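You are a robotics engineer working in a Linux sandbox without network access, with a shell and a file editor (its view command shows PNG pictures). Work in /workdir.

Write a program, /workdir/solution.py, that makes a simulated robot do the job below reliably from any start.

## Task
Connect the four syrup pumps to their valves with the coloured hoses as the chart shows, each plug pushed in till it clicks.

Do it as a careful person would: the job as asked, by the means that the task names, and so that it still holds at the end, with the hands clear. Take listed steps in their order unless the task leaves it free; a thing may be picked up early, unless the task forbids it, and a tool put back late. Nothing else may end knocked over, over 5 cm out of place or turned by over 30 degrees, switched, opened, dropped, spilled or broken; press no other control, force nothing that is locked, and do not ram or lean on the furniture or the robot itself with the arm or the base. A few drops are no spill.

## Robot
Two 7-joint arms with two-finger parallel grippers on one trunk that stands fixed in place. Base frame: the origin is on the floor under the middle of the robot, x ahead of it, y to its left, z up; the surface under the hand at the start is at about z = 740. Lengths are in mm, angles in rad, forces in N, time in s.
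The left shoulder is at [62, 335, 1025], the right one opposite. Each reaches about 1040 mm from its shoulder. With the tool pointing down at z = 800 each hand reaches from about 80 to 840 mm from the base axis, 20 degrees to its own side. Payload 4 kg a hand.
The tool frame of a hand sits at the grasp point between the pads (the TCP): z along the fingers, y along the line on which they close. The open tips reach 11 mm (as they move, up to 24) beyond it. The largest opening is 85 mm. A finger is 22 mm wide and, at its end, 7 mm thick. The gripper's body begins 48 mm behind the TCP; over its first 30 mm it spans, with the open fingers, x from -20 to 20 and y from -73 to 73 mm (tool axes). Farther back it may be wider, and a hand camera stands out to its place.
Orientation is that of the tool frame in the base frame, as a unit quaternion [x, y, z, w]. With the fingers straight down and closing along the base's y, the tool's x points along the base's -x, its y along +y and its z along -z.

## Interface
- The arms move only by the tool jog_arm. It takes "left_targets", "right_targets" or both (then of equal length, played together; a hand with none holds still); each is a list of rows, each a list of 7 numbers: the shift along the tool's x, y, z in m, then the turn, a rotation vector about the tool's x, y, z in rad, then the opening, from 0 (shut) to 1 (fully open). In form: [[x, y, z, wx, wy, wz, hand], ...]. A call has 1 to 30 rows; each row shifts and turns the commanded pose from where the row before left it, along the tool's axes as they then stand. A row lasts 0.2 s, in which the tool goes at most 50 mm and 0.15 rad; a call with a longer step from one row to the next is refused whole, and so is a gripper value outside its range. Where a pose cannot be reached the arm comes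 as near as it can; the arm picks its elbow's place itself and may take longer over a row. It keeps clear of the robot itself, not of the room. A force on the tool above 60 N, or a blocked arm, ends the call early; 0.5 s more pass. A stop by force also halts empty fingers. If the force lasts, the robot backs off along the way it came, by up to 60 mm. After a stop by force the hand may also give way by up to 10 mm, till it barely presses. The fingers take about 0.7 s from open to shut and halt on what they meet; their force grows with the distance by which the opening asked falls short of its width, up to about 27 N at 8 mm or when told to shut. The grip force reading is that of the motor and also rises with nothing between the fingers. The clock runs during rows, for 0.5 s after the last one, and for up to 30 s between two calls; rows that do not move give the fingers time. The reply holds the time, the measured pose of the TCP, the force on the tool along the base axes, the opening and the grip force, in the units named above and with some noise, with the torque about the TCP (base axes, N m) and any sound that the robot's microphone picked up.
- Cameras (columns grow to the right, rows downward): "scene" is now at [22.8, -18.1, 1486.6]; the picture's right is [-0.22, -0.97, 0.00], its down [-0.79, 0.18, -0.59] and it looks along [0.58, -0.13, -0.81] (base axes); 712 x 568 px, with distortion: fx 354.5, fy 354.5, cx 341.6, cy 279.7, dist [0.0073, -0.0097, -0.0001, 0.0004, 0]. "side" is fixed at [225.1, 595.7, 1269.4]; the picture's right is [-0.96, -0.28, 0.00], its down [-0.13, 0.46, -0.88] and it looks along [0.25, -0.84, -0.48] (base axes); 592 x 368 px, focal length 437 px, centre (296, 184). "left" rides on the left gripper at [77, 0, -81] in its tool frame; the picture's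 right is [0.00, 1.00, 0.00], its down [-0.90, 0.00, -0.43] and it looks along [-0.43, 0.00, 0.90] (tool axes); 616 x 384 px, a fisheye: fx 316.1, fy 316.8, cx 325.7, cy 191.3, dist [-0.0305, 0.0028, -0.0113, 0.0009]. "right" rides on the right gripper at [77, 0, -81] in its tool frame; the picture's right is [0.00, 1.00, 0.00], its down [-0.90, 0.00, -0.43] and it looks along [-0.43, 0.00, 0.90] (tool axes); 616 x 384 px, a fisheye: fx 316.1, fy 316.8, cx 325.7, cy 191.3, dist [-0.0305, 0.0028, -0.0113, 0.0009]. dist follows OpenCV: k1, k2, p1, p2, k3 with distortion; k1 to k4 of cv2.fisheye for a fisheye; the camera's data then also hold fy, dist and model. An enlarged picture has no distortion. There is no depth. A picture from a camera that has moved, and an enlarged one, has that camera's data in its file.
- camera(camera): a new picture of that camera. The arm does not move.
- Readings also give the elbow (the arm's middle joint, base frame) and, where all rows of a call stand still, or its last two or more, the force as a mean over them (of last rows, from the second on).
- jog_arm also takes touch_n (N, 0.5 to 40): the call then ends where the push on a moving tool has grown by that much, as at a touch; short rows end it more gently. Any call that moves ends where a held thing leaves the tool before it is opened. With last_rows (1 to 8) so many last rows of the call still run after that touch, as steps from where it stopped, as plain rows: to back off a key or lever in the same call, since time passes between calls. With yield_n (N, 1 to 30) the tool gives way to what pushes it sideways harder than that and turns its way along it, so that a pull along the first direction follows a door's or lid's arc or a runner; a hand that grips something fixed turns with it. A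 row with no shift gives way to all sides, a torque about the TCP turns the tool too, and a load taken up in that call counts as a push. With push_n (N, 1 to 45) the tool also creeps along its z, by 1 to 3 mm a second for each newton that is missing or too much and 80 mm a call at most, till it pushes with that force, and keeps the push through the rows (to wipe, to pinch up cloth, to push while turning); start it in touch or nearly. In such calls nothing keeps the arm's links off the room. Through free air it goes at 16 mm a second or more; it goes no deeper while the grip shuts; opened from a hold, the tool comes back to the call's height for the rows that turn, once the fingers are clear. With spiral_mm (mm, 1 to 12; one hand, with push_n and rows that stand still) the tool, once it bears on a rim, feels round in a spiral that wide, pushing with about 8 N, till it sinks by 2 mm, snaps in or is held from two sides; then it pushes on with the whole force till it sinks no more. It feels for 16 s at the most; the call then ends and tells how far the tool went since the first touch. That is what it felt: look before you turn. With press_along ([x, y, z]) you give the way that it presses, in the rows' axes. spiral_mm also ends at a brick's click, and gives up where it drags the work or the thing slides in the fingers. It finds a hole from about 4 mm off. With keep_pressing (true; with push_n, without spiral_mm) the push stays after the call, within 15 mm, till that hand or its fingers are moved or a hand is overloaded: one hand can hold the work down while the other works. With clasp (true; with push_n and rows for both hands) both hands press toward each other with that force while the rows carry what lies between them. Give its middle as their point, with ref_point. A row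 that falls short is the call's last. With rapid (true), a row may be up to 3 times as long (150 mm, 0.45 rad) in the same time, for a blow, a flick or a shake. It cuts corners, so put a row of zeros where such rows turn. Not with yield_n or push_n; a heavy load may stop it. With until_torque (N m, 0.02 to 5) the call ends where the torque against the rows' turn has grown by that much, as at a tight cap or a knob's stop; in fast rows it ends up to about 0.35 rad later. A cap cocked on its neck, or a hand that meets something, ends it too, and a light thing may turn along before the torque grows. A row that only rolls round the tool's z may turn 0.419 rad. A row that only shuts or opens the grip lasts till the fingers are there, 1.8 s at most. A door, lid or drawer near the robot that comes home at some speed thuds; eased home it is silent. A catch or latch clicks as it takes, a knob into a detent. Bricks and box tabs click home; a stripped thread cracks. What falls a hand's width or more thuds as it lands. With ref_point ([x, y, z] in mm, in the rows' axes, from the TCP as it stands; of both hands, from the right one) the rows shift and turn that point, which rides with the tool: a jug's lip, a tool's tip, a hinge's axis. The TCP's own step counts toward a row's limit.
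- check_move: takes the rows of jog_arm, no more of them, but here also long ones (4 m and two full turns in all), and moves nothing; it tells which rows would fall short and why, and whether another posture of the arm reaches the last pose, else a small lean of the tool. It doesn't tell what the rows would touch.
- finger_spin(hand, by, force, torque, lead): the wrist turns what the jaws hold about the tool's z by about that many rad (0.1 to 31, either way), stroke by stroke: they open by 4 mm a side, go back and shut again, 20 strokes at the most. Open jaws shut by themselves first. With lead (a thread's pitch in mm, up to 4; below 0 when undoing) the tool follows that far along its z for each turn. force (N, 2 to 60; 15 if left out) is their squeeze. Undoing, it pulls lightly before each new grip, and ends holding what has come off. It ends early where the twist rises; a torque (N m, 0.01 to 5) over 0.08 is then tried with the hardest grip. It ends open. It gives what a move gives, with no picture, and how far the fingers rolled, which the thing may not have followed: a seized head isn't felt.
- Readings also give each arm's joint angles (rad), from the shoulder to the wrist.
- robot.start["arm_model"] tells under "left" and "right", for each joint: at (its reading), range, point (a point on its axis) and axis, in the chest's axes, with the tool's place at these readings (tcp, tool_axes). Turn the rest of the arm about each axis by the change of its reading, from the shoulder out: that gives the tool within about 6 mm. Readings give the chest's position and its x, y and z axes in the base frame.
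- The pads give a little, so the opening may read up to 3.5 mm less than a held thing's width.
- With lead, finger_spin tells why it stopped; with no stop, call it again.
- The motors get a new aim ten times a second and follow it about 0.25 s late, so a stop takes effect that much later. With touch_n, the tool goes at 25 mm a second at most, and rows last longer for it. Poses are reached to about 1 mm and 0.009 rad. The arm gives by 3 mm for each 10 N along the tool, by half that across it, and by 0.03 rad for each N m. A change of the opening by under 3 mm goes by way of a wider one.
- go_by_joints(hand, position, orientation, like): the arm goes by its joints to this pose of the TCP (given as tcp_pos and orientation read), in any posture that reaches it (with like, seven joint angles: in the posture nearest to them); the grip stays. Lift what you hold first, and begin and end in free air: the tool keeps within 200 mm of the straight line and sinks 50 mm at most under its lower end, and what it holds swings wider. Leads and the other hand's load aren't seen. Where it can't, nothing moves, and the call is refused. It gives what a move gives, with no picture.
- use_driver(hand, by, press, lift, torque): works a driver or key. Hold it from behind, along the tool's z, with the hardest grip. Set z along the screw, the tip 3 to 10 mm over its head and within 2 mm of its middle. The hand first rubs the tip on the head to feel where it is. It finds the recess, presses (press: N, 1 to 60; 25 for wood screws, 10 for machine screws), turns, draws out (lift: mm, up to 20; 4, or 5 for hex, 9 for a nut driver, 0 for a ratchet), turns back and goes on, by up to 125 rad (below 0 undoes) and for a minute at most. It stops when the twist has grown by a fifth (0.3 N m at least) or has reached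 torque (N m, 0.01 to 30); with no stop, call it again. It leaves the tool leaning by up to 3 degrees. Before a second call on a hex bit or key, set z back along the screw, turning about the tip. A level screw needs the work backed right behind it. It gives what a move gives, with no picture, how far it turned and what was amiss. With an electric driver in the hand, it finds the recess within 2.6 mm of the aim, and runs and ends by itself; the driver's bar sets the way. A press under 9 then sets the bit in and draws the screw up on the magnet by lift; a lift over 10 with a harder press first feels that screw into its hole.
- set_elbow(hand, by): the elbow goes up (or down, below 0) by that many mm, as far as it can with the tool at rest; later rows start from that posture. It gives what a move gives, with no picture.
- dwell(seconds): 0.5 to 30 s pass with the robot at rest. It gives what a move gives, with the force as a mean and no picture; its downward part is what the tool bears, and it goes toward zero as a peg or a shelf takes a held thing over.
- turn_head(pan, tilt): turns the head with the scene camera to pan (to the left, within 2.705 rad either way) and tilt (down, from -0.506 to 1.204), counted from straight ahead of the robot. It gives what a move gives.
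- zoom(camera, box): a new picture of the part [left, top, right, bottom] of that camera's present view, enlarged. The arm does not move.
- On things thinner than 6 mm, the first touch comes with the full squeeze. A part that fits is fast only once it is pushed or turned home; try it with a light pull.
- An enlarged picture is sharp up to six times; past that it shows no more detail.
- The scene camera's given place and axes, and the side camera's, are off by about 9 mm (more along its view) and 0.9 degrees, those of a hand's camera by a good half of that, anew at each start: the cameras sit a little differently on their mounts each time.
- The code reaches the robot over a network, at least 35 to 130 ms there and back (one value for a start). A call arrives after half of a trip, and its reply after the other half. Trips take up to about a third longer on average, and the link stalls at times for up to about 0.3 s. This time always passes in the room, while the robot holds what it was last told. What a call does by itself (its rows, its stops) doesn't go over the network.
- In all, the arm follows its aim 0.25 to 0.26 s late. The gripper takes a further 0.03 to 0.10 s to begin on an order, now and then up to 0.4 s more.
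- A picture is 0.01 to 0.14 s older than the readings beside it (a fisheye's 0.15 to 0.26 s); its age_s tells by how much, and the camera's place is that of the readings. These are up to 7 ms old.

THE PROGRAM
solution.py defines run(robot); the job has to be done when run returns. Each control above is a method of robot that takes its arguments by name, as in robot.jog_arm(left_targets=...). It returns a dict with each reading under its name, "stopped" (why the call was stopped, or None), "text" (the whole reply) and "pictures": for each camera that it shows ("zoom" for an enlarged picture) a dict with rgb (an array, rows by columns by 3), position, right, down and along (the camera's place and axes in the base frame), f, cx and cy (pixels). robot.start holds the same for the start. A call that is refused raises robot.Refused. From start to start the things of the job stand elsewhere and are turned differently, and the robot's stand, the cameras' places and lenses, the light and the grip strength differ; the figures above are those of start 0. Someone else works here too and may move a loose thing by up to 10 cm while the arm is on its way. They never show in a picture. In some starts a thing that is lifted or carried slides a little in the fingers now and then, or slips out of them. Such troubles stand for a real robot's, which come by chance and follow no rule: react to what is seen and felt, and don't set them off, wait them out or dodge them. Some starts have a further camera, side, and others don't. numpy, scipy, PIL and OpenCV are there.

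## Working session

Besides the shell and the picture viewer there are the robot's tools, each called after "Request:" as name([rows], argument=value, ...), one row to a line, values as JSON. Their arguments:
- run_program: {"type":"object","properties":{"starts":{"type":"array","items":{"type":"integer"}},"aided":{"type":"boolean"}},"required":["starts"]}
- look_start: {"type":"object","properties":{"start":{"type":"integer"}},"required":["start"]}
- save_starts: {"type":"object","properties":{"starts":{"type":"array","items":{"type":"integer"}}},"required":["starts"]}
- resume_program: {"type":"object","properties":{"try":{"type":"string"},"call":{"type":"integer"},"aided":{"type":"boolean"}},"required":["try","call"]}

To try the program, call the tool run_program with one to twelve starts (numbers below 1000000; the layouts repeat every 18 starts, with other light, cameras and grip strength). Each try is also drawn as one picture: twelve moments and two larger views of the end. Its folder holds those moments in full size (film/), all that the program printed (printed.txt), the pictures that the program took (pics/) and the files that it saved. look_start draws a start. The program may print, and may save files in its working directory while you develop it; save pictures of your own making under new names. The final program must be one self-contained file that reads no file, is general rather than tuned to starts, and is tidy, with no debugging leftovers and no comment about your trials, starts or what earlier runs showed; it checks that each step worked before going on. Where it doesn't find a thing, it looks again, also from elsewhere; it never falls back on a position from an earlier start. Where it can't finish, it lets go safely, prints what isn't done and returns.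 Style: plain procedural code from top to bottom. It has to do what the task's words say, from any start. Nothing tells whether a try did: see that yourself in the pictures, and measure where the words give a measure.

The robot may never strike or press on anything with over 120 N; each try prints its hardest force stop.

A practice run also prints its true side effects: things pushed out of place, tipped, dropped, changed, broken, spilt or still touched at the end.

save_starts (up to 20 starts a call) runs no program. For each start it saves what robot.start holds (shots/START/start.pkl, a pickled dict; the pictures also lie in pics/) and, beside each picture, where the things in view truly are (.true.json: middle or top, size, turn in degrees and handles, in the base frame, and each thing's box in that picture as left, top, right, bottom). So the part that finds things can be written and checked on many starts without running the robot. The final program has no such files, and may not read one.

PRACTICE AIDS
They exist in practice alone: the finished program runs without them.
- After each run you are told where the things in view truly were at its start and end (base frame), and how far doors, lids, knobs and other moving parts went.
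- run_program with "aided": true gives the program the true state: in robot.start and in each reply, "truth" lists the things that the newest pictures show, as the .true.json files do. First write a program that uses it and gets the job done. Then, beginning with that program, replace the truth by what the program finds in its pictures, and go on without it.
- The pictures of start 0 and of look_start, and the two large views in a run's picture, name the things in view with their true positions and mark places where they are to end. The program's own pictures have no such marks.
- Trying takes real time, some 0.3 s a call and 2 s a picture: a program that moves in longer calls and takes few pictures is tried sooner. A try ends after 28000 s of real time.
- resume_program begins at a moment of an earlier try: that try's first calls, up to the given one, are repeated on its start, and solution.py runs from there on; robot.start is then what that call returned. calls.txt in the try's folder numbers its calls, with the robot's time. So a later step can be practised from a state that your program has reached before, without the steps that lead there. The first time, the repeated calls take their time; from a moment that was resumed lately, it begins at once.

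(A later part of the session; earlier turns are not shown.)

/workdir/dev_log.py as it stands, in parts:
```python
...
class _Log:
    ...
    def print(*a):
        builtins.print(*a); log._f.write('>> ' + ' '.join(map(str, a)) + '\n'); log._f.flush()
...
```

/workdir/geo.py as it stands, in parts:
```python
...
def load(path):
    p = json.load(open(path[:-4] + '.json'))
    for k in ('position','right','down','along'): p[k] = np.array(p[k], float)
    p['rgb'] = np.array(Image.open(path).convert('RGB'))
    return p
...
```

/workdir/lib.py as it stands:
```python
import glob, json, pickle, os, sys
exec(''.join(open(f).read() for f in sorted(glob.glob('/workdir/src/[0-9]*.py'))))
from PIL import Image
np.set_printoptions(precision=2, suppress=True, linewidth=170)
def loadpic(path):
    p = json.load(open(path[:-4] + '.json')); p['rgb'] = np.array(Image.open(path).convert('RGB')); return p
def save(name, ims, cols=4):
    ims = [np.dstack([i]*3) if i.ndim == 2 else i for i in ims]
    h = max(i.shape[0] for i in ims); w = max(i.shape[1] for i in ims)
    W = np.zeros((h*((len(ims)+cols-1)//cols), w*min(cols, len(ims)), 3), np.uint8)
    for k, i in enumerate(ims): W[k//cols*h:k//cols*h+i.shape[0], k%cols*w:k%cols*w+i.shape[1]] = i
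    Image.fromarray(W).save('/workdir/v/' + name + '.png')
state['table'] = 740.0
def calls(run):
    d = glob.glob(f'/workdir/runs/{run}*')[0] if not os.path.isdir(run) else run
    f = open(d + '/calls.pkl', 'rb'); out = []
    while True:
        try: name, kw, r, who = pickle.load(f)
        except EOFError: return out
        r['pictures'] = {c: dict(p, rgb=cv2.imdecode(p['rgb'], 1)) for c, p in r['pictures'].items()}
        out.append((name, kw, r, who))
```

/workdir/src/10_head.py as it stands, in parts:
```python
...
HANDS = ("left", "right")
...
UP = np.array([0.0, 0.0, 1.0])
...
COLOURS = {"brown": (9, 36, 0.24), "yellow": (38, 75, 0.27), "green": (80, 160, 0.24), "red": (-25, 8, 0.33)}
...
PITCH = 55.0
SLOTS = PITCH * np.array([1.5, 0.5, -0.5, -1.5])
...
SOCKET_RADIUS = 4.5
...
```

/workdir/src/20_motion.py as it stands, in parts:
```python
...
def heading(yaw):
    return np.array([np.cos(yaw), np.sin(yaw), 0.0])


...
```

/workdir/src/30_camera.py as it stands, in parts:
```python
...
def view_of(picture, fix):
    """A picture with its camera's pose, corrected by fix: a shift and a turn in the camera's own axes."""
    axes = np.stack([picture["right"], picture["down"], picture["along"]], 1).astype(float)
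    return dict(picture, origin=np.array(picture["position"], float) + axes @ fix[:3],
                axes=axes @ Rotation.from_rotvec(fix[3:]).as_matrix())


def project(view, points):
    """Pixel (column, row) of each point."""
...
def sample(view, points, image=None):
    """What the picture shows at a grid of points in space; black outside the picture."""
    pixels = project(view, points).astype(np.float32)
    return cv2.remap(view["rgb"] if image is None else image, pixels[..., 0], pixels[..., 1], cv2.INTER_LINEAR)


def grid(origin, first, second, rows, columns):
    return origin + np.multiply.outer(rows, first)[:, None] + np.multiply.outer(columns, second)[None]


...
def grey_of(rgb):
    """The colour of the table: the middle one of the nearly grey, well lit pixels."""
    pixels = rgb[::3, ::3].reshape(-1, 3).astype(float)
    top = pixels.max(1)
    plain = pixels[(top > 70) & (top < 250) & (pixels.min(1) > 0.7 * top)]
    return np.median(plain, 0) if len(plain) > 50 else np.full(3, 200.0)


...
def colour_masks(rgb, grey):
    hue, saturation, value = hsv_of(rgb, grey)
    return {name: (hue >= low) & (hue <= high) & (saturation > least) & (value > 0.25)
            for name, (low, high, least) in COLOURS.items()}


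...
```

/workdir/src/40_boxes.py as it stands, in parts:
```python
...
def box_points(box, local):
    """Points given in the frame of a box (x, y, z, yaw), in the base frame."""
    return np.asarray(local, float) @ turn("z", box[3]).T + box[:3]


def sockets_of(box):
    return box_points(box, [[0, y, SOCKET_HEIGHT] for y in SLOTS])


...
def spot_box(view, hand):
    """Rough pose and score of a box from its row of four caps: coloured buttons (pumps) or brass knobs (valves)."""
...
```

View /workdir/start0/pics/000_scene.png

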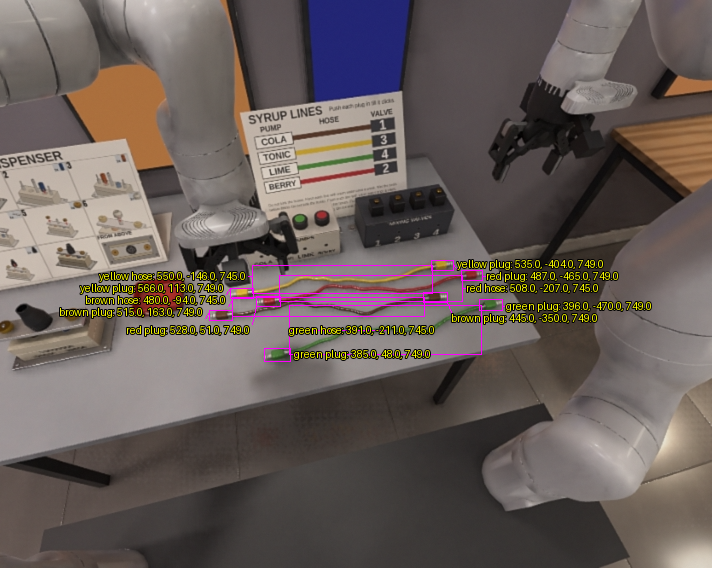

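```bash
cd /workdir; cat > t7.py <<'E'
from lib import *
cs = calls('010_start3')
for i,(n,kw,r,who) in enumerate(cs):
    if r['pictures']: print(i,n,kw,list(r['pictures']))
print(cs[0][2].keys())
for t in cs[0][2]['truth']: print(t)
ims=[cv2.resize(p['rgb'],None,fx=.5,fy=.5,interpolation=cv2.INTER_AREA) for c in cs[1:] for p in c[2]['pictures'].values()]
save('a',ims,6)
E
python3 t7.py | cut -c1-400
```

```text
0 start {} ['scene', 'right', 'left', 'side']
4 camera {'camera': 'left'} ['left']
5 camera {'camera': 'right'} ['right']
8 zoom {'camera': 'left', 'box': [170, 134, 479, 212]} ['zoom']
10 zoom {'camera': 'left', 'box': [180, 62, 412, 250]} ['zoom']
12 zoom {'camera': 'left', 'box': [214, 134, 417, 235]} ['zoom']
14 zoom {'camera': 'left', 'box': [173, 178, 472, 227]} ['zoom']
16 camera {'camera': 'left'} ['left']
17 zoom {'camera': 'left', 'box': [161, 106, 491, 227]} ['zoom']
20 zoom {'camera': 'right', 'box': [173, 132, 486, 211]} ['zoom']
22 zoom {'camera': 'right', 'box': [237, 64, 467, 252]} ['zoom']
24 zoom {'camera': 'right', 'box': [232, 136, 434, 237]} ['zoom']
26 zoom {'camera': 'right', 'box': [179, 176, 478, 228]} ['zoom']
28 camera {'camera': 'left'} ['left']
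29 zoom {'camera': 'left', 'box': [185, 0, 474, 236]} ['zoom']
30 camera {'camera': 'right'} ['right']
31 zoom {'camera': 'right', 'box': [175, 0, 465, 237]} ['zoom']
33 zoom {'camera': 'left', 'box': [239, 49, 412, 194]} ['zoom']
34 zoom {'camera': 'right', 'box': [240, 48, 410, 190]} ['zoom']
36 zoom {'camera': 'left', 'box': [237, 50, 409, 193]} ['zoom']
37 zoom {'camera': 'right', 'box': [240, 49, 412, 192]} ['zoom']
39 zoom {'camera': 'left', 'box': [242, 49, 414, 193]} ['zoom']
40 zoom {'camera': 'right', 'box': [243, 48, 413, 191]} ['zoom']
42 zoom {'camera': 'left', 'box': [238, 51, 409, 194]} ['zoom']
43 zoom {'camera': 'right', 'box': [235, 50, 407, 193]} ['zoom']
dict_keys(['stopped', 'clock', 'left_tcp_pos', 'left_orientation', 'left_wrist_force', 'left_moment', 'left_grip_width', 'left_grasp_force', 'left_joint angles', 'left_elbow', 'right_tcp_pos', 'right_orientation', 'right_wrist_force', 'right_moment', 'right_grip_width', 'right_grasp_force', 'right_joint angles', 'right_elbow', 'chest position', 'chest axes', 'truth', 'pictures', 'arm_model'])
{'name': 'brown hose', 'centre': [577.0, -28.0, 757.0], 'corners': [[532.0, 199.0, 753.0], [657.0, -245.0, 749.0], [657.0, -245.0, 749.0], [532.0, 199.0, 753.0]], 'top_z': 778.0}
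{'name': 'brown plug', 'centre': [529.0, 227.0, 750.0], 'size': [18.0, 18.0, 44.0], 'yaw': -85.0, 'tilt': 82, 'foot_top_z': [738.0, 762.0]}
{'name': 'brown plug', 'centre': [668.0, -271.0, 749.0], 'size': [18.0, 18.0, 44.0], 'yaw': 115.0, 'tilt': 90, 'foot_top_z': [740.0, 758.0]}
{'name': 'yellow hose', 'centre': [606.0, -92.0, 745.0], 'corners': [[593.0, -322.0, 749.0], [593.0, -322.0, 749.0], [619.0, 139.0, 749.0], [619.0, 139.0, 749.0]], 'top_z': 749.0}
{'name': 'yellow plug', 'centre': [620.0, 167.0, 749.0], 'size': [18.0, 18.0, 44.0], 'yaw': -3.0, 'tilt': 90, 'foot_top_z': [740.0, 758.0]}
{'name': 'yellow plug', 'centre': [592.0, -350.0, 749.0], 'size': [18.0, 18.0, 44.0], 'yaw': 177.0, 'tilt': 90, 'foot_top_z': [740.0, 758.0]}
{'name': 'green hose', 'centre': [428.0, -122.0, 745.0], 'corners': [[415.0, 109.0, 749.0], [439.0, -352.0, 749.0], [439.0, -352.0, 749.0], [415.0, 109.0, 749.0]], 'top_z': 749.0}
{'name': 'green plug', 'centre': [414.0, 137.0, 749.0], 'size': [18.0, 18.0, 44.0], 'yaw': 3.0, 'tilt': 90, 'foot_top_z': [740.0, 758.0]}
{'name': 'green plug', 'centre': [441.0, -380.0, 749.0], 'size': [18.0, 18.0, 44.0], 'yaw': -177.0, 'tilt': 90, 'foot_top_z': [740.0, 758.0]}
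{'name': 'red hose', 'centre': [456.0, 9.0, 745.0], 'corners': [[402.0, 234.0, 749.0], [509.0, -215.0, 749.0], [509.0, -215.0, 749.0], [402.0, 234.0, 749.0]], 'top_z': 749.0}
{'name': 'red plug', 'centre': [395.0, 261.0, 749.0], 'size': [18.0, 18.0, 44.0], 'yaw': 13.0, 'tilt': 90, 'foot_top_z': [740.0, 758.0]}
{'name': 'red plug', 'centre': [516.0, -243.0, 749.0], 'size': [18.0, 18.0, 44.0], 'yaw': -167.0, 'tilt': 90, 'foot_top_z': [740.0, 758.0]}
```

View /workdir/v/a.png

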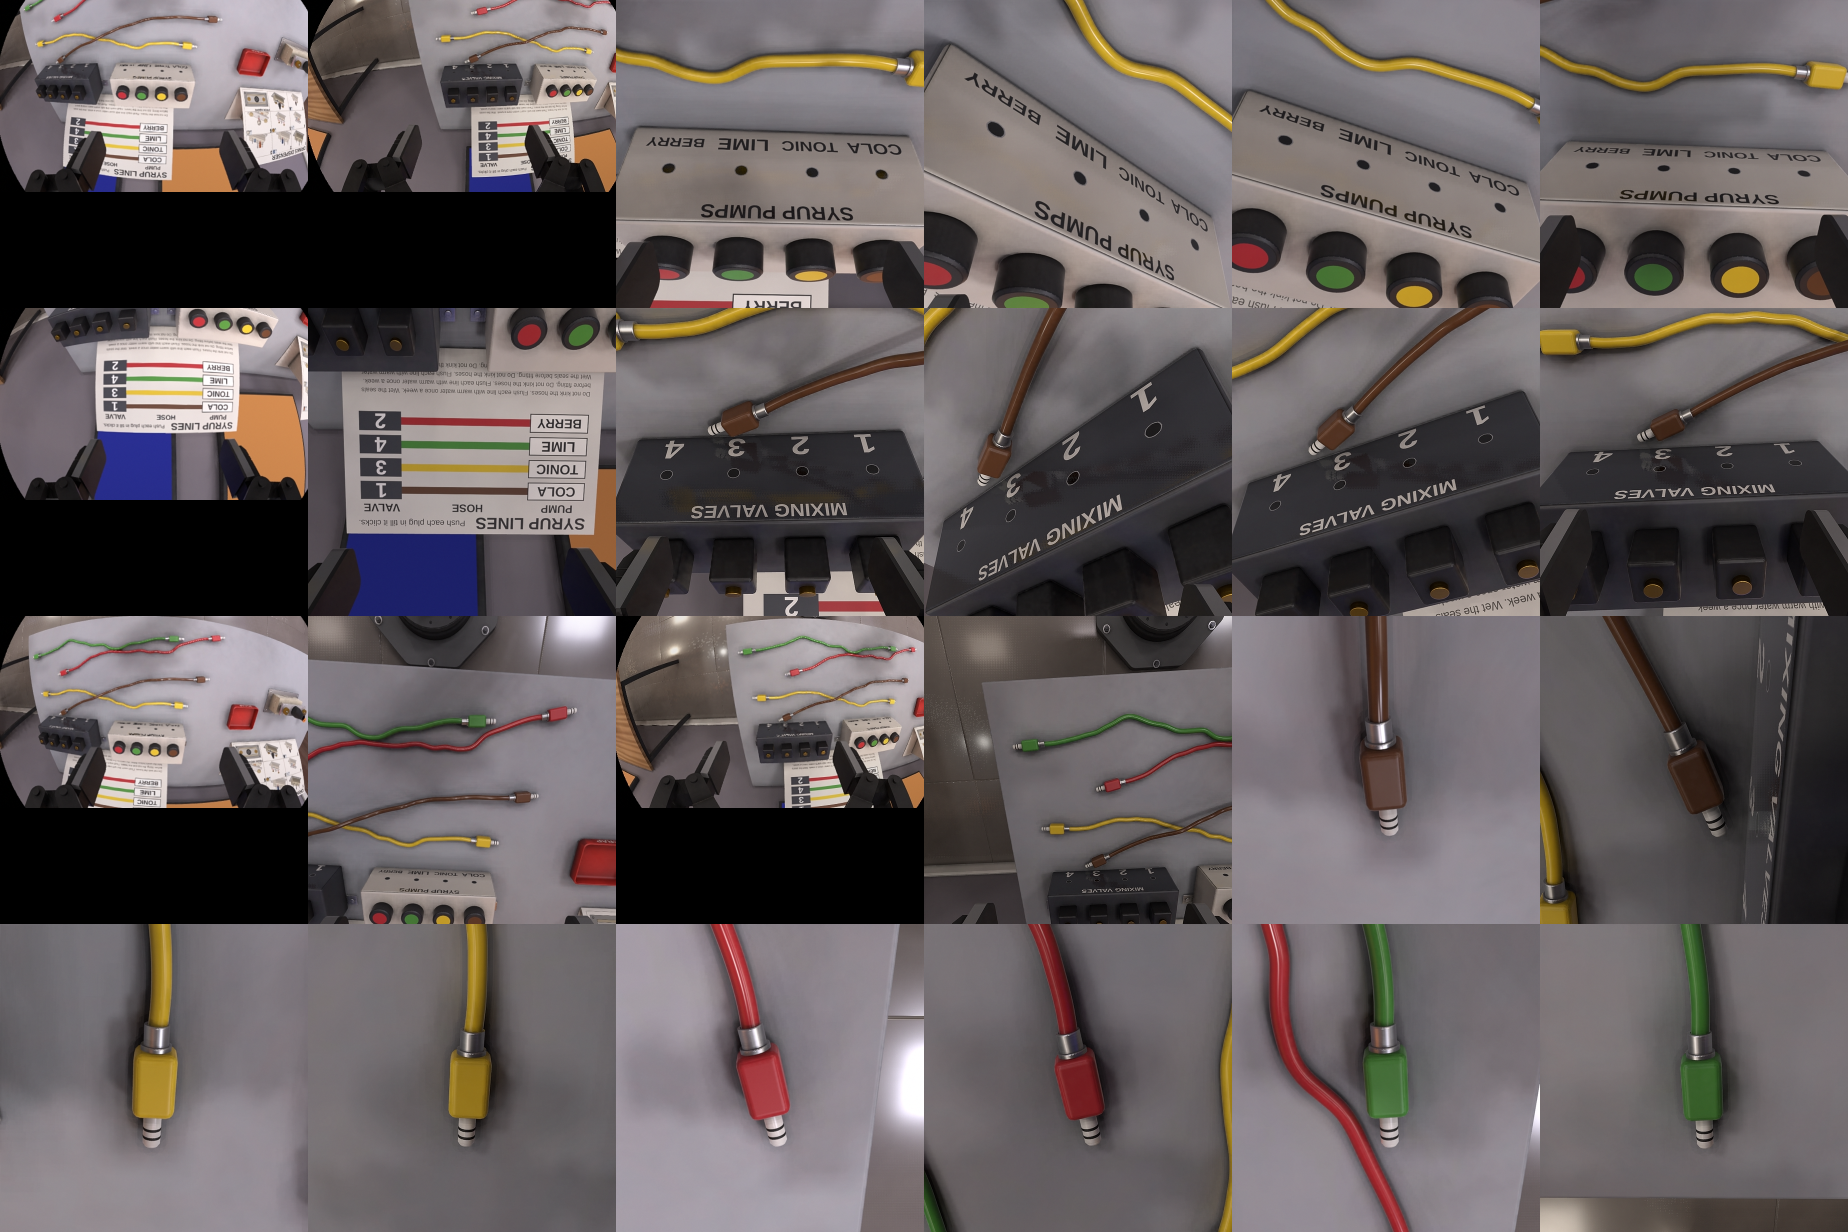

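```bash
cd /workdir; cat >> src/40_boxes.py <<'E'


def roundness(shade, cell, hand):
    """For each pixel, how clearly a socket's edge lies all round it: a dark hole (pumps) or a light rim (valves)."""
    def at(radius, angle):
        shift = np.float32([[1, 0, -radius * np.cos(angle) / cell], [0, 1, -radius * np.sin(angle) / cell]])
        return cv2.warpAffine(shade, shift, shade.shape[::-1], borderMode=cv2.BORDER_REPLICATE)
    edges = []
    for angle in np.arange(16) * np.pi / 8:
        if hand == "left":
            edges.append(at(SOCKET_RADIUS + 1.0, angle) - at(SOCKET_RADIUS - 1.2, angle))
        else:
            rim = np.max([at(SOCKET_RADIUS + more, angle) for more in (-0.4, 0.0, 0.4)], 0)
            edges.append(rim - np.maximum(at(SOCKET_RADIUS - 1.8, angle), at(SOCKET_RADIUS + 1.8, angle)))
    return np.sort(edges, 0)[2:12].mean(0)


def find_sockets(view, box, hand):
    """Pixels of the four sockets of a box whose pose is roughly known, or None."""
    cell = 0.4
    points = grid(box[:3], UP, heading(box[3] + np.pi / 2), np.arange(5, 90, cell), np.arange(-125, 125, cell))
    shade = np.log(sample(view, points, view["rgb"].astype(np.float32).mean(2)) + 12)
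    score = cv2.GaussianBlur(roundness(shade, cell, hand), (0, 0), 1.0)
    peaks = np.argwhere((score == ndimage.maximum_filter(score, 15)) & (score > 0.04))
    peaks = peaks[np.argsort(-score[tuple(peaks.T)])[:25]]
    best, row = 0.0, None
    for first, last in itertools.permutations(peaks, 2):
        step = (last - first) / 3
        if abs(step[1] * cell + PITCH) > 7 or abs(step[0]) * cell > 7:
            continue
        gaps = np.linalg.norm(first + np.arange(4)[:, None, None] * step - peaks, axis=2)
        four = peaks[gaps.argmin(1)]
        total = np.log(score[tuple(four.T)]).mean() + 10
        if gaps.min(1).max() * cell < 3 and total > best:
            best, row = total, four
    if row is None:
        return None
    middles = []
    for peak in row:
        near = tuple(slice(max(p - 4, 0), p + 5) for p in peak)
        weight = np.maximum(score[near] - 0.5 * score[tuple(peak)], 0)
        middles.append(np.average(points[near].reshape(-1, 3), 0, weight.ravel()))
    return project(view, middles)


def fit_box(sightings, box):
    """The box's pose and the camera's mounting error that together explain the sockets seen, and the misfit in mm."""
    def misses(guess):
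        gaps = []
        for picture, pixels in sightings:
            view = view_of(picture, guess[4:])
            reach = np.linalg.norm(sockets_of(guess) - view["origin"], axis=1)[:, None]
            gaps.append((project(view, sockets_of(guess)) - pixels) * reach / view["f"])
        return np.ravel(gaps)
    fit = least_squares(lambda guess: np.r_[misses(guess) / 0.15, guess[4:7] / 4, guess[7:] / 0.01],
                        np.r_[box, np.zeros(6)], x_scale=[1, 1, 1, 0.01, 1, 1, 1, 0.01, 0.01, 0.01], loss="soft_l1")
    return fit.x[:4], fit.x[4:], np.abs(misses(fit.x)).max()
E
cat > t7.py <<'E'
from lib import *
import time
out={}
ims=[]
for d in sorted(glob.glob('runs/0[01][08]_start*')):
    cs = calls(d)
    pics=[p for c in cs[1:] for p in c[2]['pictures'].values()]
    res={}
    for hand,i0,zs in (('left',0,pics[2:6]),('right',1,pics[8:12])):
        sc,box=spot_box(view_of(pics[i0],np.zeros(6)),hand)
        S=[]
        t=time.time()
        for z in zs:
            px=find_sockets(view_of(z,np.zeros(6)),box,hand)
            if px is not None: S.append((z,px))
        b,fix,mis=fit_box(S,box)
        res[hand]=(b,fix)
        print(d[9:],hand,len(S),b[:3],round(np.degrees(b[3]),2),fix[:3],np.degrees(fix[3:]),round(mis,2),round(time.time()-t,1))
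    out[d]=res
pickle.dump(out,open('calib.pkl','wb'))
E
python3 t7.py
```

```text
start2 left 4 [539.19  62.47 739.98] 0.16 [ 2.74 -3.5   0.24] [-0.12  0.01 -0.29] 0.45 0.7
start2 right 4 [ 539.3  -243.38  738.43] 0.19 [-3.13 -6.37 -0.46] [-0.5  -0.08  0.08] 0.17 0.6
start203 left 4 [690.18  63.69 738.79] 0.49 [-1.28  0.34 -5.76] [ 0.98  0.23 -0.08] 0.38 0.3
start203 right 4 [ 689.26 -241.39  742.9 ] 0.63 [-0.75  5.72 -4.55] [-0.37  0.02 -0.75] 0.89 0.5
start112 left 4 [689.81 163.62 738.57] -0.17 [ 0.86 -4.78 -0.7 ] [-0.57  0.    0.66] 0.65 0.3
start112 right 4 [ 689.86 -142.21  739.82] -0.02 [-1.28 -1.63  0.47] [-0.41  0.13 -0.32] 0.5 0.4
start115 left 4 [589.07 -37.47 738.86] -0.09 [ 1.65 -6.12  1.84] [-0.03 -0.08  0.07] 0.29 0.3
start115 right 4 [ 589.96 -342.69  739.26] -0.03 [-0.81  1.34 -1.32] [ 0.26  0.37 -0.75] 0.19 0.4
start117 left 4 [639.97  12.62 740.01] -0.14 [ -1.46  -1.39 -11.04] [-0.26  0.17  0.21] 0.22 0.4
start117 right 4 [ 640.37 -291.4   740.42] -0.02 [0.24 0.89 5.49] [-0.46  0.02  0.78] 0.2 0.5
start12 left 4 [589.    13.78 739.03] 0.1 [ 5.87  0.33 -1.77] [ 0.22 -0.03  0.14] 0.26 0.5
start12 right 4 [ 589.23 -293.03  739.96] -0.52 [-5.83 -2.53 -4.96] [-0.62  0.06  0.53] 0.38 0.4
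start16 left 4 [638.96  13.25 739.55] 0.14 [ 6.77 -6.01  0.27] [0.28 0.22 0.02] 0.17 0.3
start16 right 4 [ 639.94 -291.05  741.35] 0.28 [ 0.91 -1.04 -9.04] [ 0.03  0.21 -0.24] 0.44 0.4
start209 left 4 [590.21 112.96 739.96] -0.38 [-0.2  -2.02 17.47] [-0.32 -0.36  0.79] 0.21 0.4
start209 right 4 [ 590.09 -192.27  739.59] 0.02 [ 3.8  -5.3  -1.36] [-0.22  0.34 -0.38] 0.39 0.4
start213 left 4 [589.55 112.22 739.92] -0.37 [-3.77  4.26 -5.83] [0.64 0.26 0.08] 0.37 0.3
start213 right 4 [ 589.42 -190.79  740.25] 0.24 [-3.32 -1.    5.23] [ 0.47 -0.47  0.09] 0.36 0.5
start216 left 4 [640.34 -36.71 739.62] 0.24 [-2.69 -3.62  1.39] [-0.11  0.29  0.37] 0.19 0.3
start216 right 4 [ 640.61 -341.38  739.84] 0.1 [ 6.96 -0.8  -1.69] [-0.12  0.16  0.5 ] 0.31 0.4
start3 left 4 [689.75  64.4  739.3 ] 0.57 [ 0.7  -2.49 11.41] [ 0.11  0.32 -0.34] 0.33 0.3
start3 right 4 [ 689.23 -242.06  738.51] -0.08 [-2.13 -3.88 -1.37] [-0.28 -0.04 -0.14] 0.34 0.4
start8 left 4 [589.64  13.7  740.71] 0.06 [ 3.63 -0.76  3.84] [-0.52  0.04 -0.11] 0.6 0.4
start8 right 4 [ 590.22 -292.28  739.56] -0.32 [-4.71 -0.69  4.06] [-0.04  0.31  0.66] 0.78 0.5
```

```bash
cd /workdir; cat > t8.py <<'E'
from lib import *
for run in ('008_start203','010_start8','010_start115'):
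    cs=calls(run)
    print(run)
    for i in range(1,len(cs)):
        n,kw,r,who=cs[i]
        if n in('zoom','camera'):
            h=kw['camera']; p=cs[i-1][2]
            if h+'_tcp_pos' not in r: print(list(r)); continue
            pic=list(r['pictures'].values())[0]
            d=np.array(r[h+'_tcp_pos'])-p[h+'_tcp_pos']
            a=(Rotation.from_quat(r[h+'_orientation'])*Rotation.from_quat(p[h+'_orientation']).inv()).as_rotvec(degrees=True)
            R=Rotation.from_quat(r[h+'_orientation']).as_matrix()
            print(i,h,round(r['clock']-p['clock'],2),pic.get('age_s'),d,a,R.T@(np.array(pic['position'])-r[h+'_tcp_pos']), r['chest position'])
        if i>27: break
E
python3 t8.py
```

```text
008_start203
['stopped', 'taken', 'truth', 'pictures']
['stopped', 'taken', 'truth', 'pictures']
['stopped', '1.75 times; it has an f, cx and cy of its own', 'truth', 'pictures']
['stopped', '2.35 times; it has an f, cx and cy of its own', 'truth', 'pictures']
['stopped', '2.90 times; it has an f, cx and cy of its own', 'truth', 'pictures']
['stopped', '1.88 times; it has an f, cx and cy of its own', 'truth', 'pictures']
['stopped', 'taken', 'truth', 'pictures']
['stopped', '1.63 times; it has an f, cx and cy of its own', 'truth', 'pictures']
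['stopped', '1.77 times; it has an f, cx and cy of its own', 'truth', 'pictures']
['stopped', '2.35 times; it has an f, cx and cy of its own', 'truth', 'pictures']
['stopped', '2.90 times; it has an f, cx and cy of its own', 'truth', 'pictures']
['stopped', '1.88 times; it has an f, cx and cy of its own', 'truth', 'pictures']
['stopped', 'taken', 'truth', 'pictures']
['stopped', '1.65 times; it has an f, cx and cy of its own', 'truth', 'pictures']
['stopped', 'taken', 'truth', 'pictures']
['stopped', '1.65 times; it has an f, cx and cy of its own', 'truth', 'pictures']
010_start8
['stopped', 'taken', 'truth', 'pictures']
['stopped', 'taken', 'truth', 'pictures']
['stopped', '1.76 times; it has an f, cx and cy of its own', 'truth', 'pictures']
['stopped', '2.37 times; it has an f, cx and cy of its own', 'truth', 'pictures']
['stopped', '2.90 times; it has an f, cx and cy of its own', 'truth', 'pictures']
['stopped', '1.89 times; it has an f, cx and cy of its own', 'truth', 'pictures']
['stopped', 'taken', 'truth', 'pictures']
['stopped', '1.62 times; it has an f, cx and cy of its own', 'truth', 'pictures']
['stopped', '1.75 times; it has an f, cx and cy of its own', 'truth', 'pictures']
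['stopped', '2.33 times; it has an f, cx and cy of its own', 'truth', 'pictures']
['stopped', '2.88 times; it has an f, cx and cy of its own', 'truth', 'pictures']
['stopped', '1.90 times; it has an f, cx and cy of its own', 'truth', 'pictures']
010_start115
['stopped', 'taken', 'truth', 'pictures']
['stopped', 'taken', 'truth', 'pictures']
['stopped', '1.77 times; it has an f, cx and cy of its own', 'truth', 'pictures']
['stopped', '2.35 times; it has an f, cx and cy of its own', 'truth', 'pictures']
['stopped', '2.88 times; it has an f, cx and cy of its own', 'truth', 'pictures']
['stopped', '1.89 times; it has an f, cx and cy of its own', 'truth', 'pictures']
['stopped', 'taken', 'truth', 'pictures']
['stopped', '1.63 times; it has an f, cx and cy of its own', 'truth', 'pictures']
['stopped', '1.75 times; it has an f, cx and cy of its own', 'truth', 'pictures']
['stopped', '2.34 times; it has an f, cx and cy of its own', 'truth', 'pictures']
['stopped', '2.87 times; it has an f, cx and cy of its own', 'truth', 'pictures']
['stopped', '1.89 times; it has an f, cx and cy of its own', 'truth', 'pictures']
```

```bash
cd /workdir; cat > t8.py <<'E'
from lib import *
for run in ('008_start203','010_start8'):
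    cs=calls(run)
    print(run)
    for i in range(1,len(cs)):
        n,kw,r,who=cs[i]
        if n=='jog_arm': p=r
        if n in('zoom','camera'):
            h=kw['camera']
            pic=list(r['pictures'].values())[0]
            R=Rotation.from_quat(p[h+'_orientation']).as_matrix()
            A=np.stack([pic['right'],pic['down'],pic['along']],1)
            print(i,h,pic.get('age_s'),R.T@(np.array(pic['position'])-p[h+'_tcp_pos']),Rotation.from_matrix(R.T@A).as_euler('zyx',degrees=True), p['chest position'], pic['position'], pic['along'])
        if i>27: break
E
python3 t8.py
```

```text
008_start203
4 left 0.191 [ 77.1    0.28 -81.34] [ 90.04 -25.53   0.01] [0.1, -0.1, 1024.8] [ 427.4   75.8 1181.3] [ 0.67  0.04 -0.74]
5 right 0.195 [ 76.9    0.23 -81.58] [ 90.05 -25.55   0.11] [0.1, -0.1, 1024.8] [ 428.5 -259.1 1179.2] [ 0.68 -0.03 -0.74]
8 left 0.178 [ 77.16   0.21 -81.37] [ 90.04 -25.51  -0.08] [0.1, -0.1, 1024.8] [519.   54.6 922.2] [ 0.81  0.04 -0.59]
10 left 0.175 [ 77.24   0.32 -81.19] [ 90.03 -25.56   0.07] [0.1, -0.1, 1024.8] [558.6 -60.  943.7] [ 0.57  0.53 -0.62]
12 left 0.17 [ 76.79  -0.05 -80.99] [ 90.   -25.51  -0.05] [0.1, -0.1, 1024.8] [ 495.   -18.8 1037.9] [ 0.59  0.25 -0.77]
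14 left 0.18 [ 77.26  -0.25 -81.15] [ 89.88 -25.63  -0.06] [0.1, -0.1, 1024.8] [575.7  57.4 995.3] [ 0.43  0.02 -0.9 ]
16 left 0.167 [ 77.45  -0.3  -81.39] [ 90.03 -25.5   -0.06] [0.1, -0.1, 1024.8] [ 534.4  -89.5 1114.7] [ 0.91  0.   -0.41]
17 left 0.18 [ 77.37  -0.3  -81.33] [ 90.03 -25.5   -0.05] [0.1, -0.1, 1024.8] [ 534.5  -89.5 1114.7] [ 0.91  0.   -0.41]
20 right 0.196 [ 77.02   0.07 -81.35] [ 89.94 -25.52  -0.04] [0.1, -0.1, 1024.8] [ 507.3 -232.4  923.3] [ 0.81 -0.04 -0.58]
22 right 0.2 [ 77.05   0.04 -81.1 ] [ 90.02 -25.55  -0.02] [0.1, -0.1, 1024.8] [ 545.8 -117.6  941.8] [ 0.57 -0.53 -0.63]
24 right 0.185 [ 76.56   0.31 -81.26] [ 90.06 -25.4    0.02] [0.1, -0.1, 1024.8] [ 484.4 -156.3 1037.5] [ 0.59 -0.25 -0.77]
26 right 0.215 [ 76.96  -0.04 -81.45] [ 89.97 -25.54  -0.03] [0.1, -0.1, 1024.8] [ 565.4 -233.7  995.3] [ 0.43 -0.02 -0.9 ]
28 left 0.181 [ 76.92  -0.24 -81.2 ] [ 89.91 -25.52  -0.03] [0.1, -0.1, 1024.8] [ 417.8   97.  1221.9] [ 0.43  0.02 -0.9 ]
010_start8
5 left 0.248 [ 76.96   0.11 -80.68] [ 90.06 -25.48   0.01] [0.1, -0.1, 1024.9] [ 428.9   74.5 1178.9] [ 0.68  0.04 -0.73]
6 right 0.255 [ 76.96   0.07 -81.31] [ 89.96 -25.43  -0.02] [0.1, -0.1, 1024.9] [ 428.3 -255.7 1181.3] [ 0.68 -0.03 -0.73]
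9 left 0.231 [ 76.79   0.08 -81.29] [ 89.92 -25.43  -0.11] [0.1, -0.1, 1024.9] [407.4   4.  922.6] [ 0.81  0.04 -0.59]
11 left 0.24 [ 76.76   0.2  -81.28] [ 89.99 -25.42  -0.01] [0.1, -0.1, 1024.9] [ 447.4 -112.6  945.4] [ 0.57  0.53 -0.63]
13 left 0.251 [ 76.91   0.1  -81.11] [ 89.99 -25.47  -0.07] [0.1, -0.1, 1024.9] [ 385.   -72.1 1039.8] [ 0.59  0.25 -0.77]
15 left 0.243 [ 76.64  -0.04 -81.05] [ 89.97 -25.39  -0.08] [0.1, -0.1, 1024.9] [466.4   4.3 996.9] [ 0.43  0.02 -0.9 ]
17 left 0.252 [ 76.82  -0.3  -81.14] [ 89.97 -25.42  -0.05] [0.1, -0.1, 1024.9] [ 436.  -139.  1115.8] [ 0.91  0.   -0.42]
18 left 0.242 [ 76.7   -0.2  -81.29] [ 89.96 -25.44  -0.04] [0.1, -0.1, 1024.9] [ 436.  -138.9 1116. ] [ 0.91  0.   -0.42]
21 right 0.252 [ 76.59  -0.29 -81.48] [ 89.99 -25.42  -0.06] [0.1, -0.1, 1024.9] [ 416.4 -279.3  921.1] [ 0.81 -0.04 -0.58]
23 right 0.227 [ 76.68   0.18 -81.58] [ 89.95 -25.36   0.04] [0.1, -0.1, 1024.9] [ 455.4 -168.1  943.8] [ 0.57 -0.53 -0.63]
25 right 0.247 [ 76.8   -0.12 -81.32] [ 89.93 -25.46  -0.06] [0.1, -0.1, 1024.9] [ 391.8 -209.1 1038.2] [ 0.59 -0.25 -0.77]
27 right 0.223 [ 76.69   0.12 -81.15] [ 90.01 -25.55  -0.07] [0.1, -0.1, 1024.9] [ 474.4 -284.7  997.8] [ 0.43 -0.02 -0.9 ]
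```

```bash
cd /workdir; cat > t8.py <<'E'
from lib import *
cal=pickle.load(open('calib.pkl','rb'))
ims=[]
for d,hand in (('runs/008_start203','right'),('runs/010_start8','right'),('runs/010_start112','left'),('runs/010_start3','left')):
    cs=calls(d)
    pics=[p for c in cs[1:] for p in c[2]['pictures'].values()]
    b,fix=cal[d][hand]
    print(d,hand)
    for z in (pics[2:6] if hand=='left' else pics[8:12]):
        v=view_of(z,fix)
        px=find_sockets(v,b,hand)
        reach=np.linalg.norm(sockets_of(b)-v['origin'],axis=1)[:,None]
        print(((project(v,sockets_of(b))-px)*reach/v['f']).T.ravel())
        row=[]
        for s in sockets_of(b):
            im=sample(v,grid(s,-UP,heading(b[3]-np.pi/2),np.arange(-8,8.01,.2),np.arange(-8,8.01,.2)))
            im=np.clip(im*(255/im.max()),0,255).astype(np.uint8).copy(); cv2.circle(im,(40,40),1,(255,0,0),-1)
            ims.append(im)
save('a',ims,16)
E
python3 t8.py
```

```text
runs/008_start203 right
[-0.07 -0.25 -0.29 -0.18  0.19  0.09 -0.07 -0.18]
[-0.03 -0.07 -0.01  0.15  0.03  0.02 -0.06 -0.17]
[ 0.06 -0.07 -0.11 -0.03 -0.06  0.    0.05  0.04]
[ 0.89  0.48  0.26  0.14 -0.08  0.01  0.01  0.05]
runs/010_start8 right
[ 0.01  0.32  0.43  0.31 -0.12 -0.05  0.01  0.09]
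[ 0.13  0.01 -0.2  -0.49  0.25  0.07 -0.06 -0.15]
[ 0.08  0.16  0.11  0.02 -0.1  -0.03  0.05  0.16]
[-0.77 -0.48 -0.33 -0.32 -0.04 -0.01 -0.01  0.03]
runs/010_start112 left
[ 0.27  0.22  0.11 -0.05  0.05  0.03  0.02  0.01]
[-0.09  0.01  0.04 -0.   -0.63 -0.31 -0.05  0.17]
[-0.05  0.07  0.11  0.03  0.    0.07  0.08  0.08]
[-0.14 -0.05 -0.07 -0.19 -0.   -0.01 -0.03 -0.05]
runs/010_start3 left
[ 0.07 -0.21 -0.33 -0.26  0.17  0.06 -0.   -0.08]
[ 0.05 -0.08 -0.08  0.1  -0.02 -0.08 -0.06  0.08]
[-0.09 -0.09 -0.    0.16  0.1   0.01 -0.02 -0.05]
[ 0.12  0.09  0.09  0.1  -0.19 -0.08  0.03  0.16]
```

View /workdir/v/a.png

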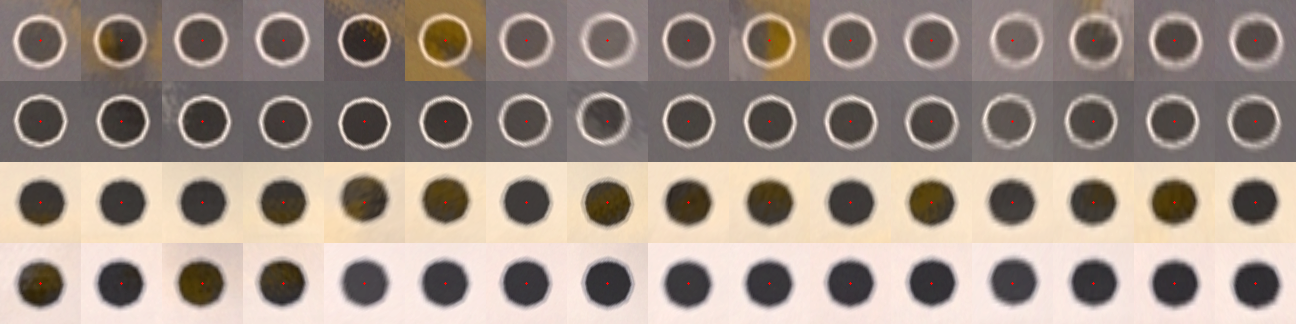

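```bash
cd /workdir; cat > t8.py <<'E'
from lib import *
cal=pickle.load(open('calib.pkl','rb'))
ims=[];ch=[]
for d in cal:
    cs=calls(d)
    pics=[p for c in cs[1:] for p in c[2]['pictures'].values()]
    for hand in HANDS:
        b,fix=cal[d][hand]
        G=grid(b[:3],UP,heading(b[3]+np.pi/2),np.arange(34,0,-.5),np.arange(115,-115,-.5))
        im=np.median([sample(view_of(z,fix),G) for z in (pics[2:6] if hand=='left' else pics[8:12])],0)
        ims.append(np.clip(im*255/im.max(),0,255).astype(np.uint8))
    mid=(cal[d]['left'][0][:3]+cal[d]['right'][0][:3])/2
    v=view_of(pics[7],cal[d]['left'][1])
    ch.append(sample(v,grid(mid+[215,0,0],UP,heading(np.pi/2),np.arange(290,40,-1.),np.arange(220,-220,-1.))))
save('a',ims,4); save('b',ch,4)
E
python3 t8.py
```

```text
(no output)
```

View /workdir/v/a.png

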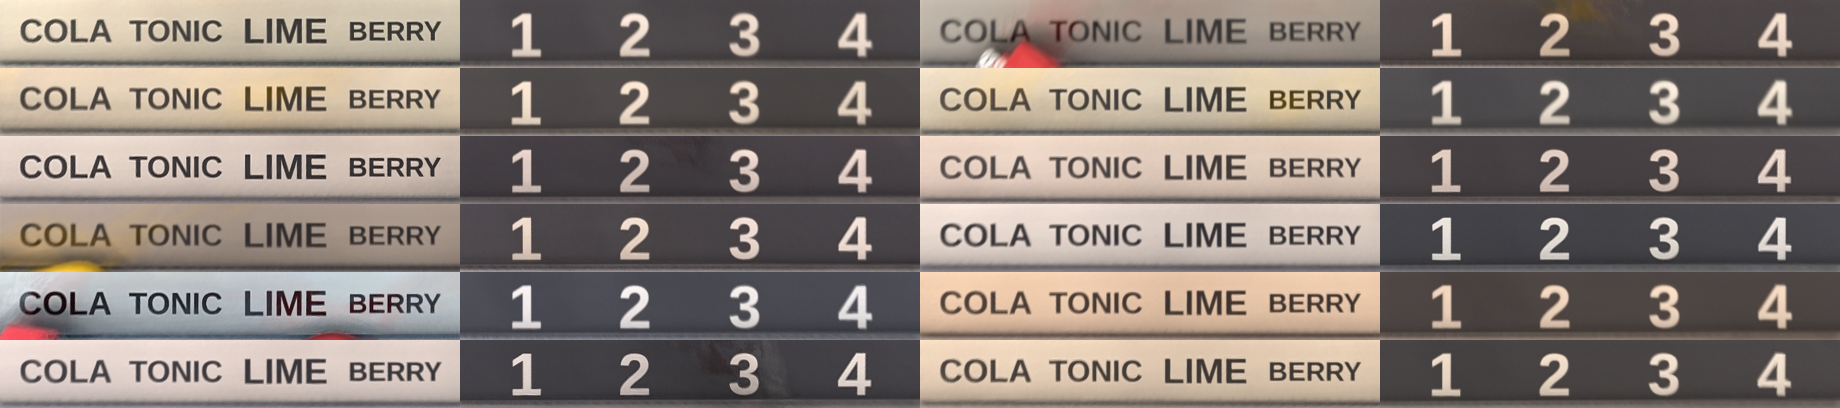

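View /workdir/v/b.png

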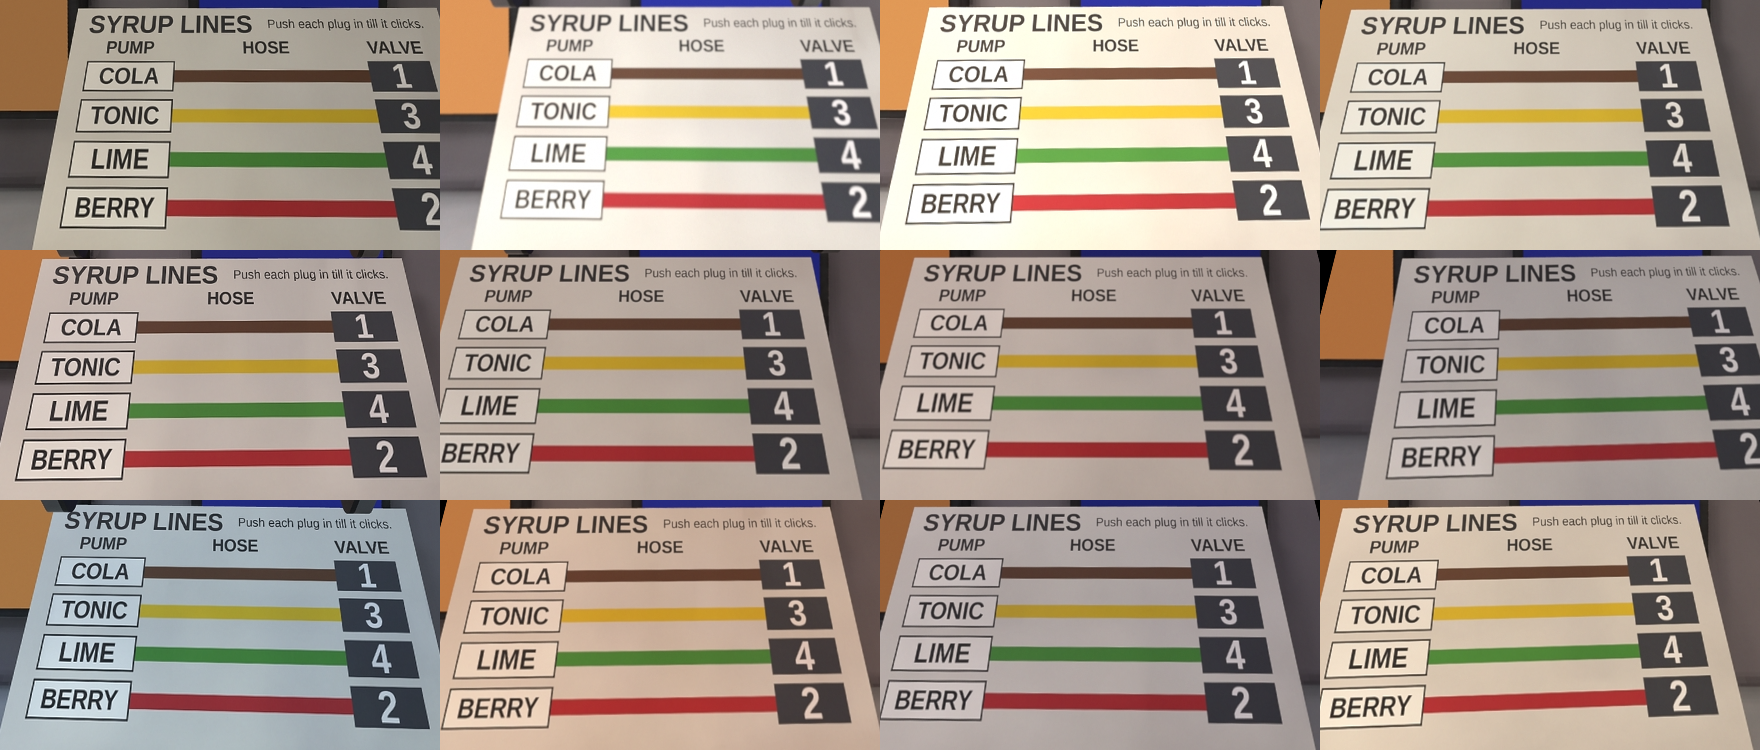

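```bash
cd /workdir; cat > src/45_chart.py <<'E'


# ---------------------------------------------------------------- the chart

def glyph(rgb, light):
    """The lettering in a patch, cut to its outline and brought to one size, as a unit vector."""
    ink = rgb.min(2) if light else 255 - rgb.max(2)
    ink = cv2.morphologyEx(ink.astype(np.uint8), cv2.MORPH_TOPHAT, np.ones((15, 15), np.uint8))
    parts, count = ndimage.label(cv2.threshold(ink, 0, 1, cv2.THRESH_OTSU)[1])
    rim = np.r_[parts[0], parts[-1], parts[:, 0], parts[:, -1]]
    letters = [k for k in range(1, count + 1) if k not in rim and (parts == k).sum() > 25]
    left, top, across, down = cv2.boundingRect(np.isin(parts, letters).astype(np.uint8))
    if not letters:
        return np.zeros(48 * 16)
    cut = cv2.resize(ink[top:top + down, left:left + across].astype(np.float32), (48, 16), interpolation=cv2.INTER_AREA)
    cut = cv2.GaussianBlur(cut, (0, 0), 1.0).ravel()
    return (cut - cut.mean()) / (cut.std() * np.sqrt(cut.size) + 1e-6)


def socket_labels(views, box, hand):
    """The lettering under each socket of a box."""
    labels = []
    for y in SLOTS:
        points = grid(box_points(box, [0, y, 0]), UP, heading(box[3] + np.pi / 2),
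                      np.arange(33, 2, -0.5), np.arange(27.5, -27.5, -0.5))
        labels.append(glyph(np.median([sample(view, points) for view in views], 0), hand == "right"))
    return np.array(labels)


def chart_bars(rgb):
    """Colour and both ends of each coloured bar in an upright picture of the chart, from the top down."""
    bars = []
    for colour, mask in colour_masks(rgb, grey_of(rgb)).items():
        parts, count = ndimage.label(cv2.morphologyEx(mask.astype(np.uint8), cv2.MORPH_OPEN, np.ones((5, 5), np.uint8)))
        found = []
        for part in range(1, count + 1):
            rows, columns = np.nonzero(parts == part)
            length = np.ptp(columns)
            if length > 100 and 0.035 < len(rows) / length ** 2 < 0.11:
                line, ends = np.polyfit(columns, rows, 1), np.percentile(columns, [0.5, 99.5])
                found.append((length, np.c_[ends, np.polyval(line, ends)]))
        if found:
            bars.append((colour, max(found, key=lambda bar: bar[0])[1]))
    return sorted(bars, key=lambda bar: bar[1][:, 1].mean())


def read_chart(view, middle, yaw, labels):
    """For each hose colour, the number of its socket on each box (0 is leftmost); None if the chart can't be read."""
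    rgb = sample(view, grid(middle, UP, heading(yaw + np.pi / 2), np.arange(160, -160, -1.0), np.arange(340, -340, -1.0)))
    bars = chart_bars(rgb)
    if len(bars) != len(COLOURS):
        return None
    straight = np.array([[x, 45.0 + 90 * row] for row in range(4) for x in (220, 620)])
    warp = cv2.findHomography(np.vstack([ends for _, ends in bars]), straight)[0]
    page = cv2.warpPerspective(rgb, warp, (780, 360))
    lines = {colour: {} for colour, _ in bars}
    for hand, columns in (("left", slice(44, 213)), ("right", slice(640, 740))):
        likeness = np.array([glyph(page[90 * row + 16:90 * row + 75, columns], hand == "right") for row in range(4)]) @ labels[hand].T
        rows, sockets = linear_sum_assignment(-likeness)
        if np.sort(likeness[rows, sockets])[1] < 0.6:
            return None
        for (colour, _), socket in zip(bars, sockets):
            lines[colour][hand] = int(socket)
    return lines
E
cat > t8.py <<'E'
from lib import *
import lib
cal=pickle.load(open('calib.pkl','rb'))
ims=[];ch=[]
lsa=lib.linear_sum_assignment
def spy(m):
    L=-m; r,c=lsa(m); o=L.copy(); o[r,c]=-1
    print('   ',L[r,c],o.max(1),end=''); return r,c
lib.linear_sum_assignment=spy
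wp=cv2.warpPerspective
def spy2(*a):
    p=wp(*a); ch.append(p[::2,::2]); return p
cv2.warpPerspective=spy2
for d in cal:
    cs=calls(d)
    pics=[p for c in cs[1:] for p in c[2]['pictures'].values()]
    lab={}
    for hand in HANDS:
        b,fix=cal[d][hand]
        lab[hand]=socket_labels([view_of(z,fix) for z in (pics[2:6] if hand=='left' else pics[8:12])],b,hand)
    mid=(cal[d]['left'][0][:3]+cal[d]['right'][0][:3])/2
    for k in (6,7):
        v=view_of(pics[k],cal[d]['left'][1])
        r=read_chart(v,mid+[215,0,165],0,lab)
        print(d[9:],k,r and [(c[0],*x.values()) for c,x in r.items()])
save('b',ch[:8],4)
E
python3 t8.py
```

```text
    [0.95 0.91 0.86 0.88] [ 0.06 -0.07  0.13  0.16]    [0.   0.91 0.   0.9 ] [0.   0.55 0.   0.59]start2 6 None
    [0.99 0.98 0.98 0.97] [ 0.1  -0.06  0.13  0.12]    [0.   0.96 0.   0.  ] [0.   0.57 0.   0.  ]start2 7 None
    [-0.19  0.73  0.81  0.78] [0.11 0.07 0.19 0.19]    [0.   0.93 0.   0.89] [0.   0.58 0.   0.61]start203 6 None
    [-0.16  0.94  0.96  0.96] [0.12 0.14 0.17 0.18]    [0.   0.92 0.   0.88] [0.   0.54 0.   0.55]start203 7 None
    [0.95 0.91 0.89 0.89] [ 0.12 -0.07  0.19  0.14]    [0.   0.93 0.   0.84] [0.   0.6  0.   0.56]start112 6 None
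    [0.98 0.97 0.99 0.98] [ 0.17 -0.03  0.16  0.13]    [0.   0.   0.   0.93] [0.   0.   0.   0.56]start112 7 None
    [0.91 0.9  0.84 0.9 ] [ 0.07 -0.06  0.2   0.11]    [0.   0.93 0.   0.89] [0.   0.52 0.   0.59]start115 6 None
    [0.98 0.96 0.97 0.99] [ 0.13 -0.06  0.15  0.13]    [0.   0.   0.   0.89] [0.   0.   0.   0.51]start115 7 None
    [0.96 0.92 0.93 0.88] [0.11 0.01 0.14 0.09]    [0.   0.93 0.   0.88] [0.   0.58 0.   0.54]start117 6 None
    [0.97 0.98 0.97 0.96] [0.14 0.01 0.14 0.11]    [0.   0.97 0.   0.  ] [0.   0.61 0.   0.  ]start117 7 None
    [0.87 0.83 0.86 0.91] [ 0.07 -0.06  0.2   0.08]    [0.   0.87 0.   0.89] [0.  0.5 0.  0.6]start12 6 None
    [0.99 0.97 0.98 0.97] [ 0.12 -0.08  0.17  0.13]    [0.   0.95 0.   0.97] [0.   0.56 0.   0.61]start12 7 None
    [0.17 0.73 0.78 0.82] [0.04 0.08 0.11 0.16]    [0.   0.9  0.   0.89] [0.   0.51 0.   0.63]start16 6 None
    [0.33 0.96 0.97 0.98] [0.13 0.06 0.1  0.15]    [0.   0.91 0.   0.83] [0.   0.5  0.   0.53]start16 7 None
    [0.89 0.83 0.79 0.82] [ 0.06 -0.09  0.2   0.2 ]    [0.   0.89 0.   0.91] [0.   0.55 0.   0.63]start209 6 None
    [0.98 0.98 0.98 0.97] [ 0.14 -0.04  0.16  0.14]    [0.   0.93 0.   0.93] [0.   0.55 0.   0.57]start209 7 None
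    [0.9  0.91 0.87 0.88] [ 0.08 -0.07  0.13  0.14]    [0.   0.95 0.   0.93] [0.   0.59 0.   0.59]start213 6 None
    [0.94 0.96 0.95 0.97] [ 0.13 -0.03  0.1   0.09]    [0.   0.96 0.   0.  ] [0.   0.58 0.   0.  ]start213 7 None
    [0.89 0.84 0.9  0.88] [ 0.07 -0.05  0.19  0.16]    [0.   0.9  0.   0.89] [0.   0.5  0.   0.57]start216 6 None
    [0.98 0.98 0.98 0.95] [ 0.15 -0.01  0.15  0.11]    [0.   0.96 0.   0.94] [0.   0.57 0.   0.54]start216 7 None
    [0.85 0.83 0.81 0.92] [ 0.07 -0.08  0.22  0.19]    [0.   0.89 0.   0.87] [0.   0.56 0.   0.57]start3 6 None
    [0.97 0.97 0.99 0.99] [ 0.14 -0.05  0.14  0.16]    [0.   0.93 0.   0.93] [0.   0.57 0.   0.54]start3 7 None
    [0.92 0.91 0.82 0.89] [ 0.08 -0.09  0.24  0.12]    [0.   0.89 0.   0.89] [0.   0.52 0.   0.56]start8 6 None
    [0.98 0.98 0.98 0.98] [ 0.13 -0.04  0.14  0.13]    [0.   0.95 0.   0.95] [0.   0.57 0.   0.57]start8 7 None
```

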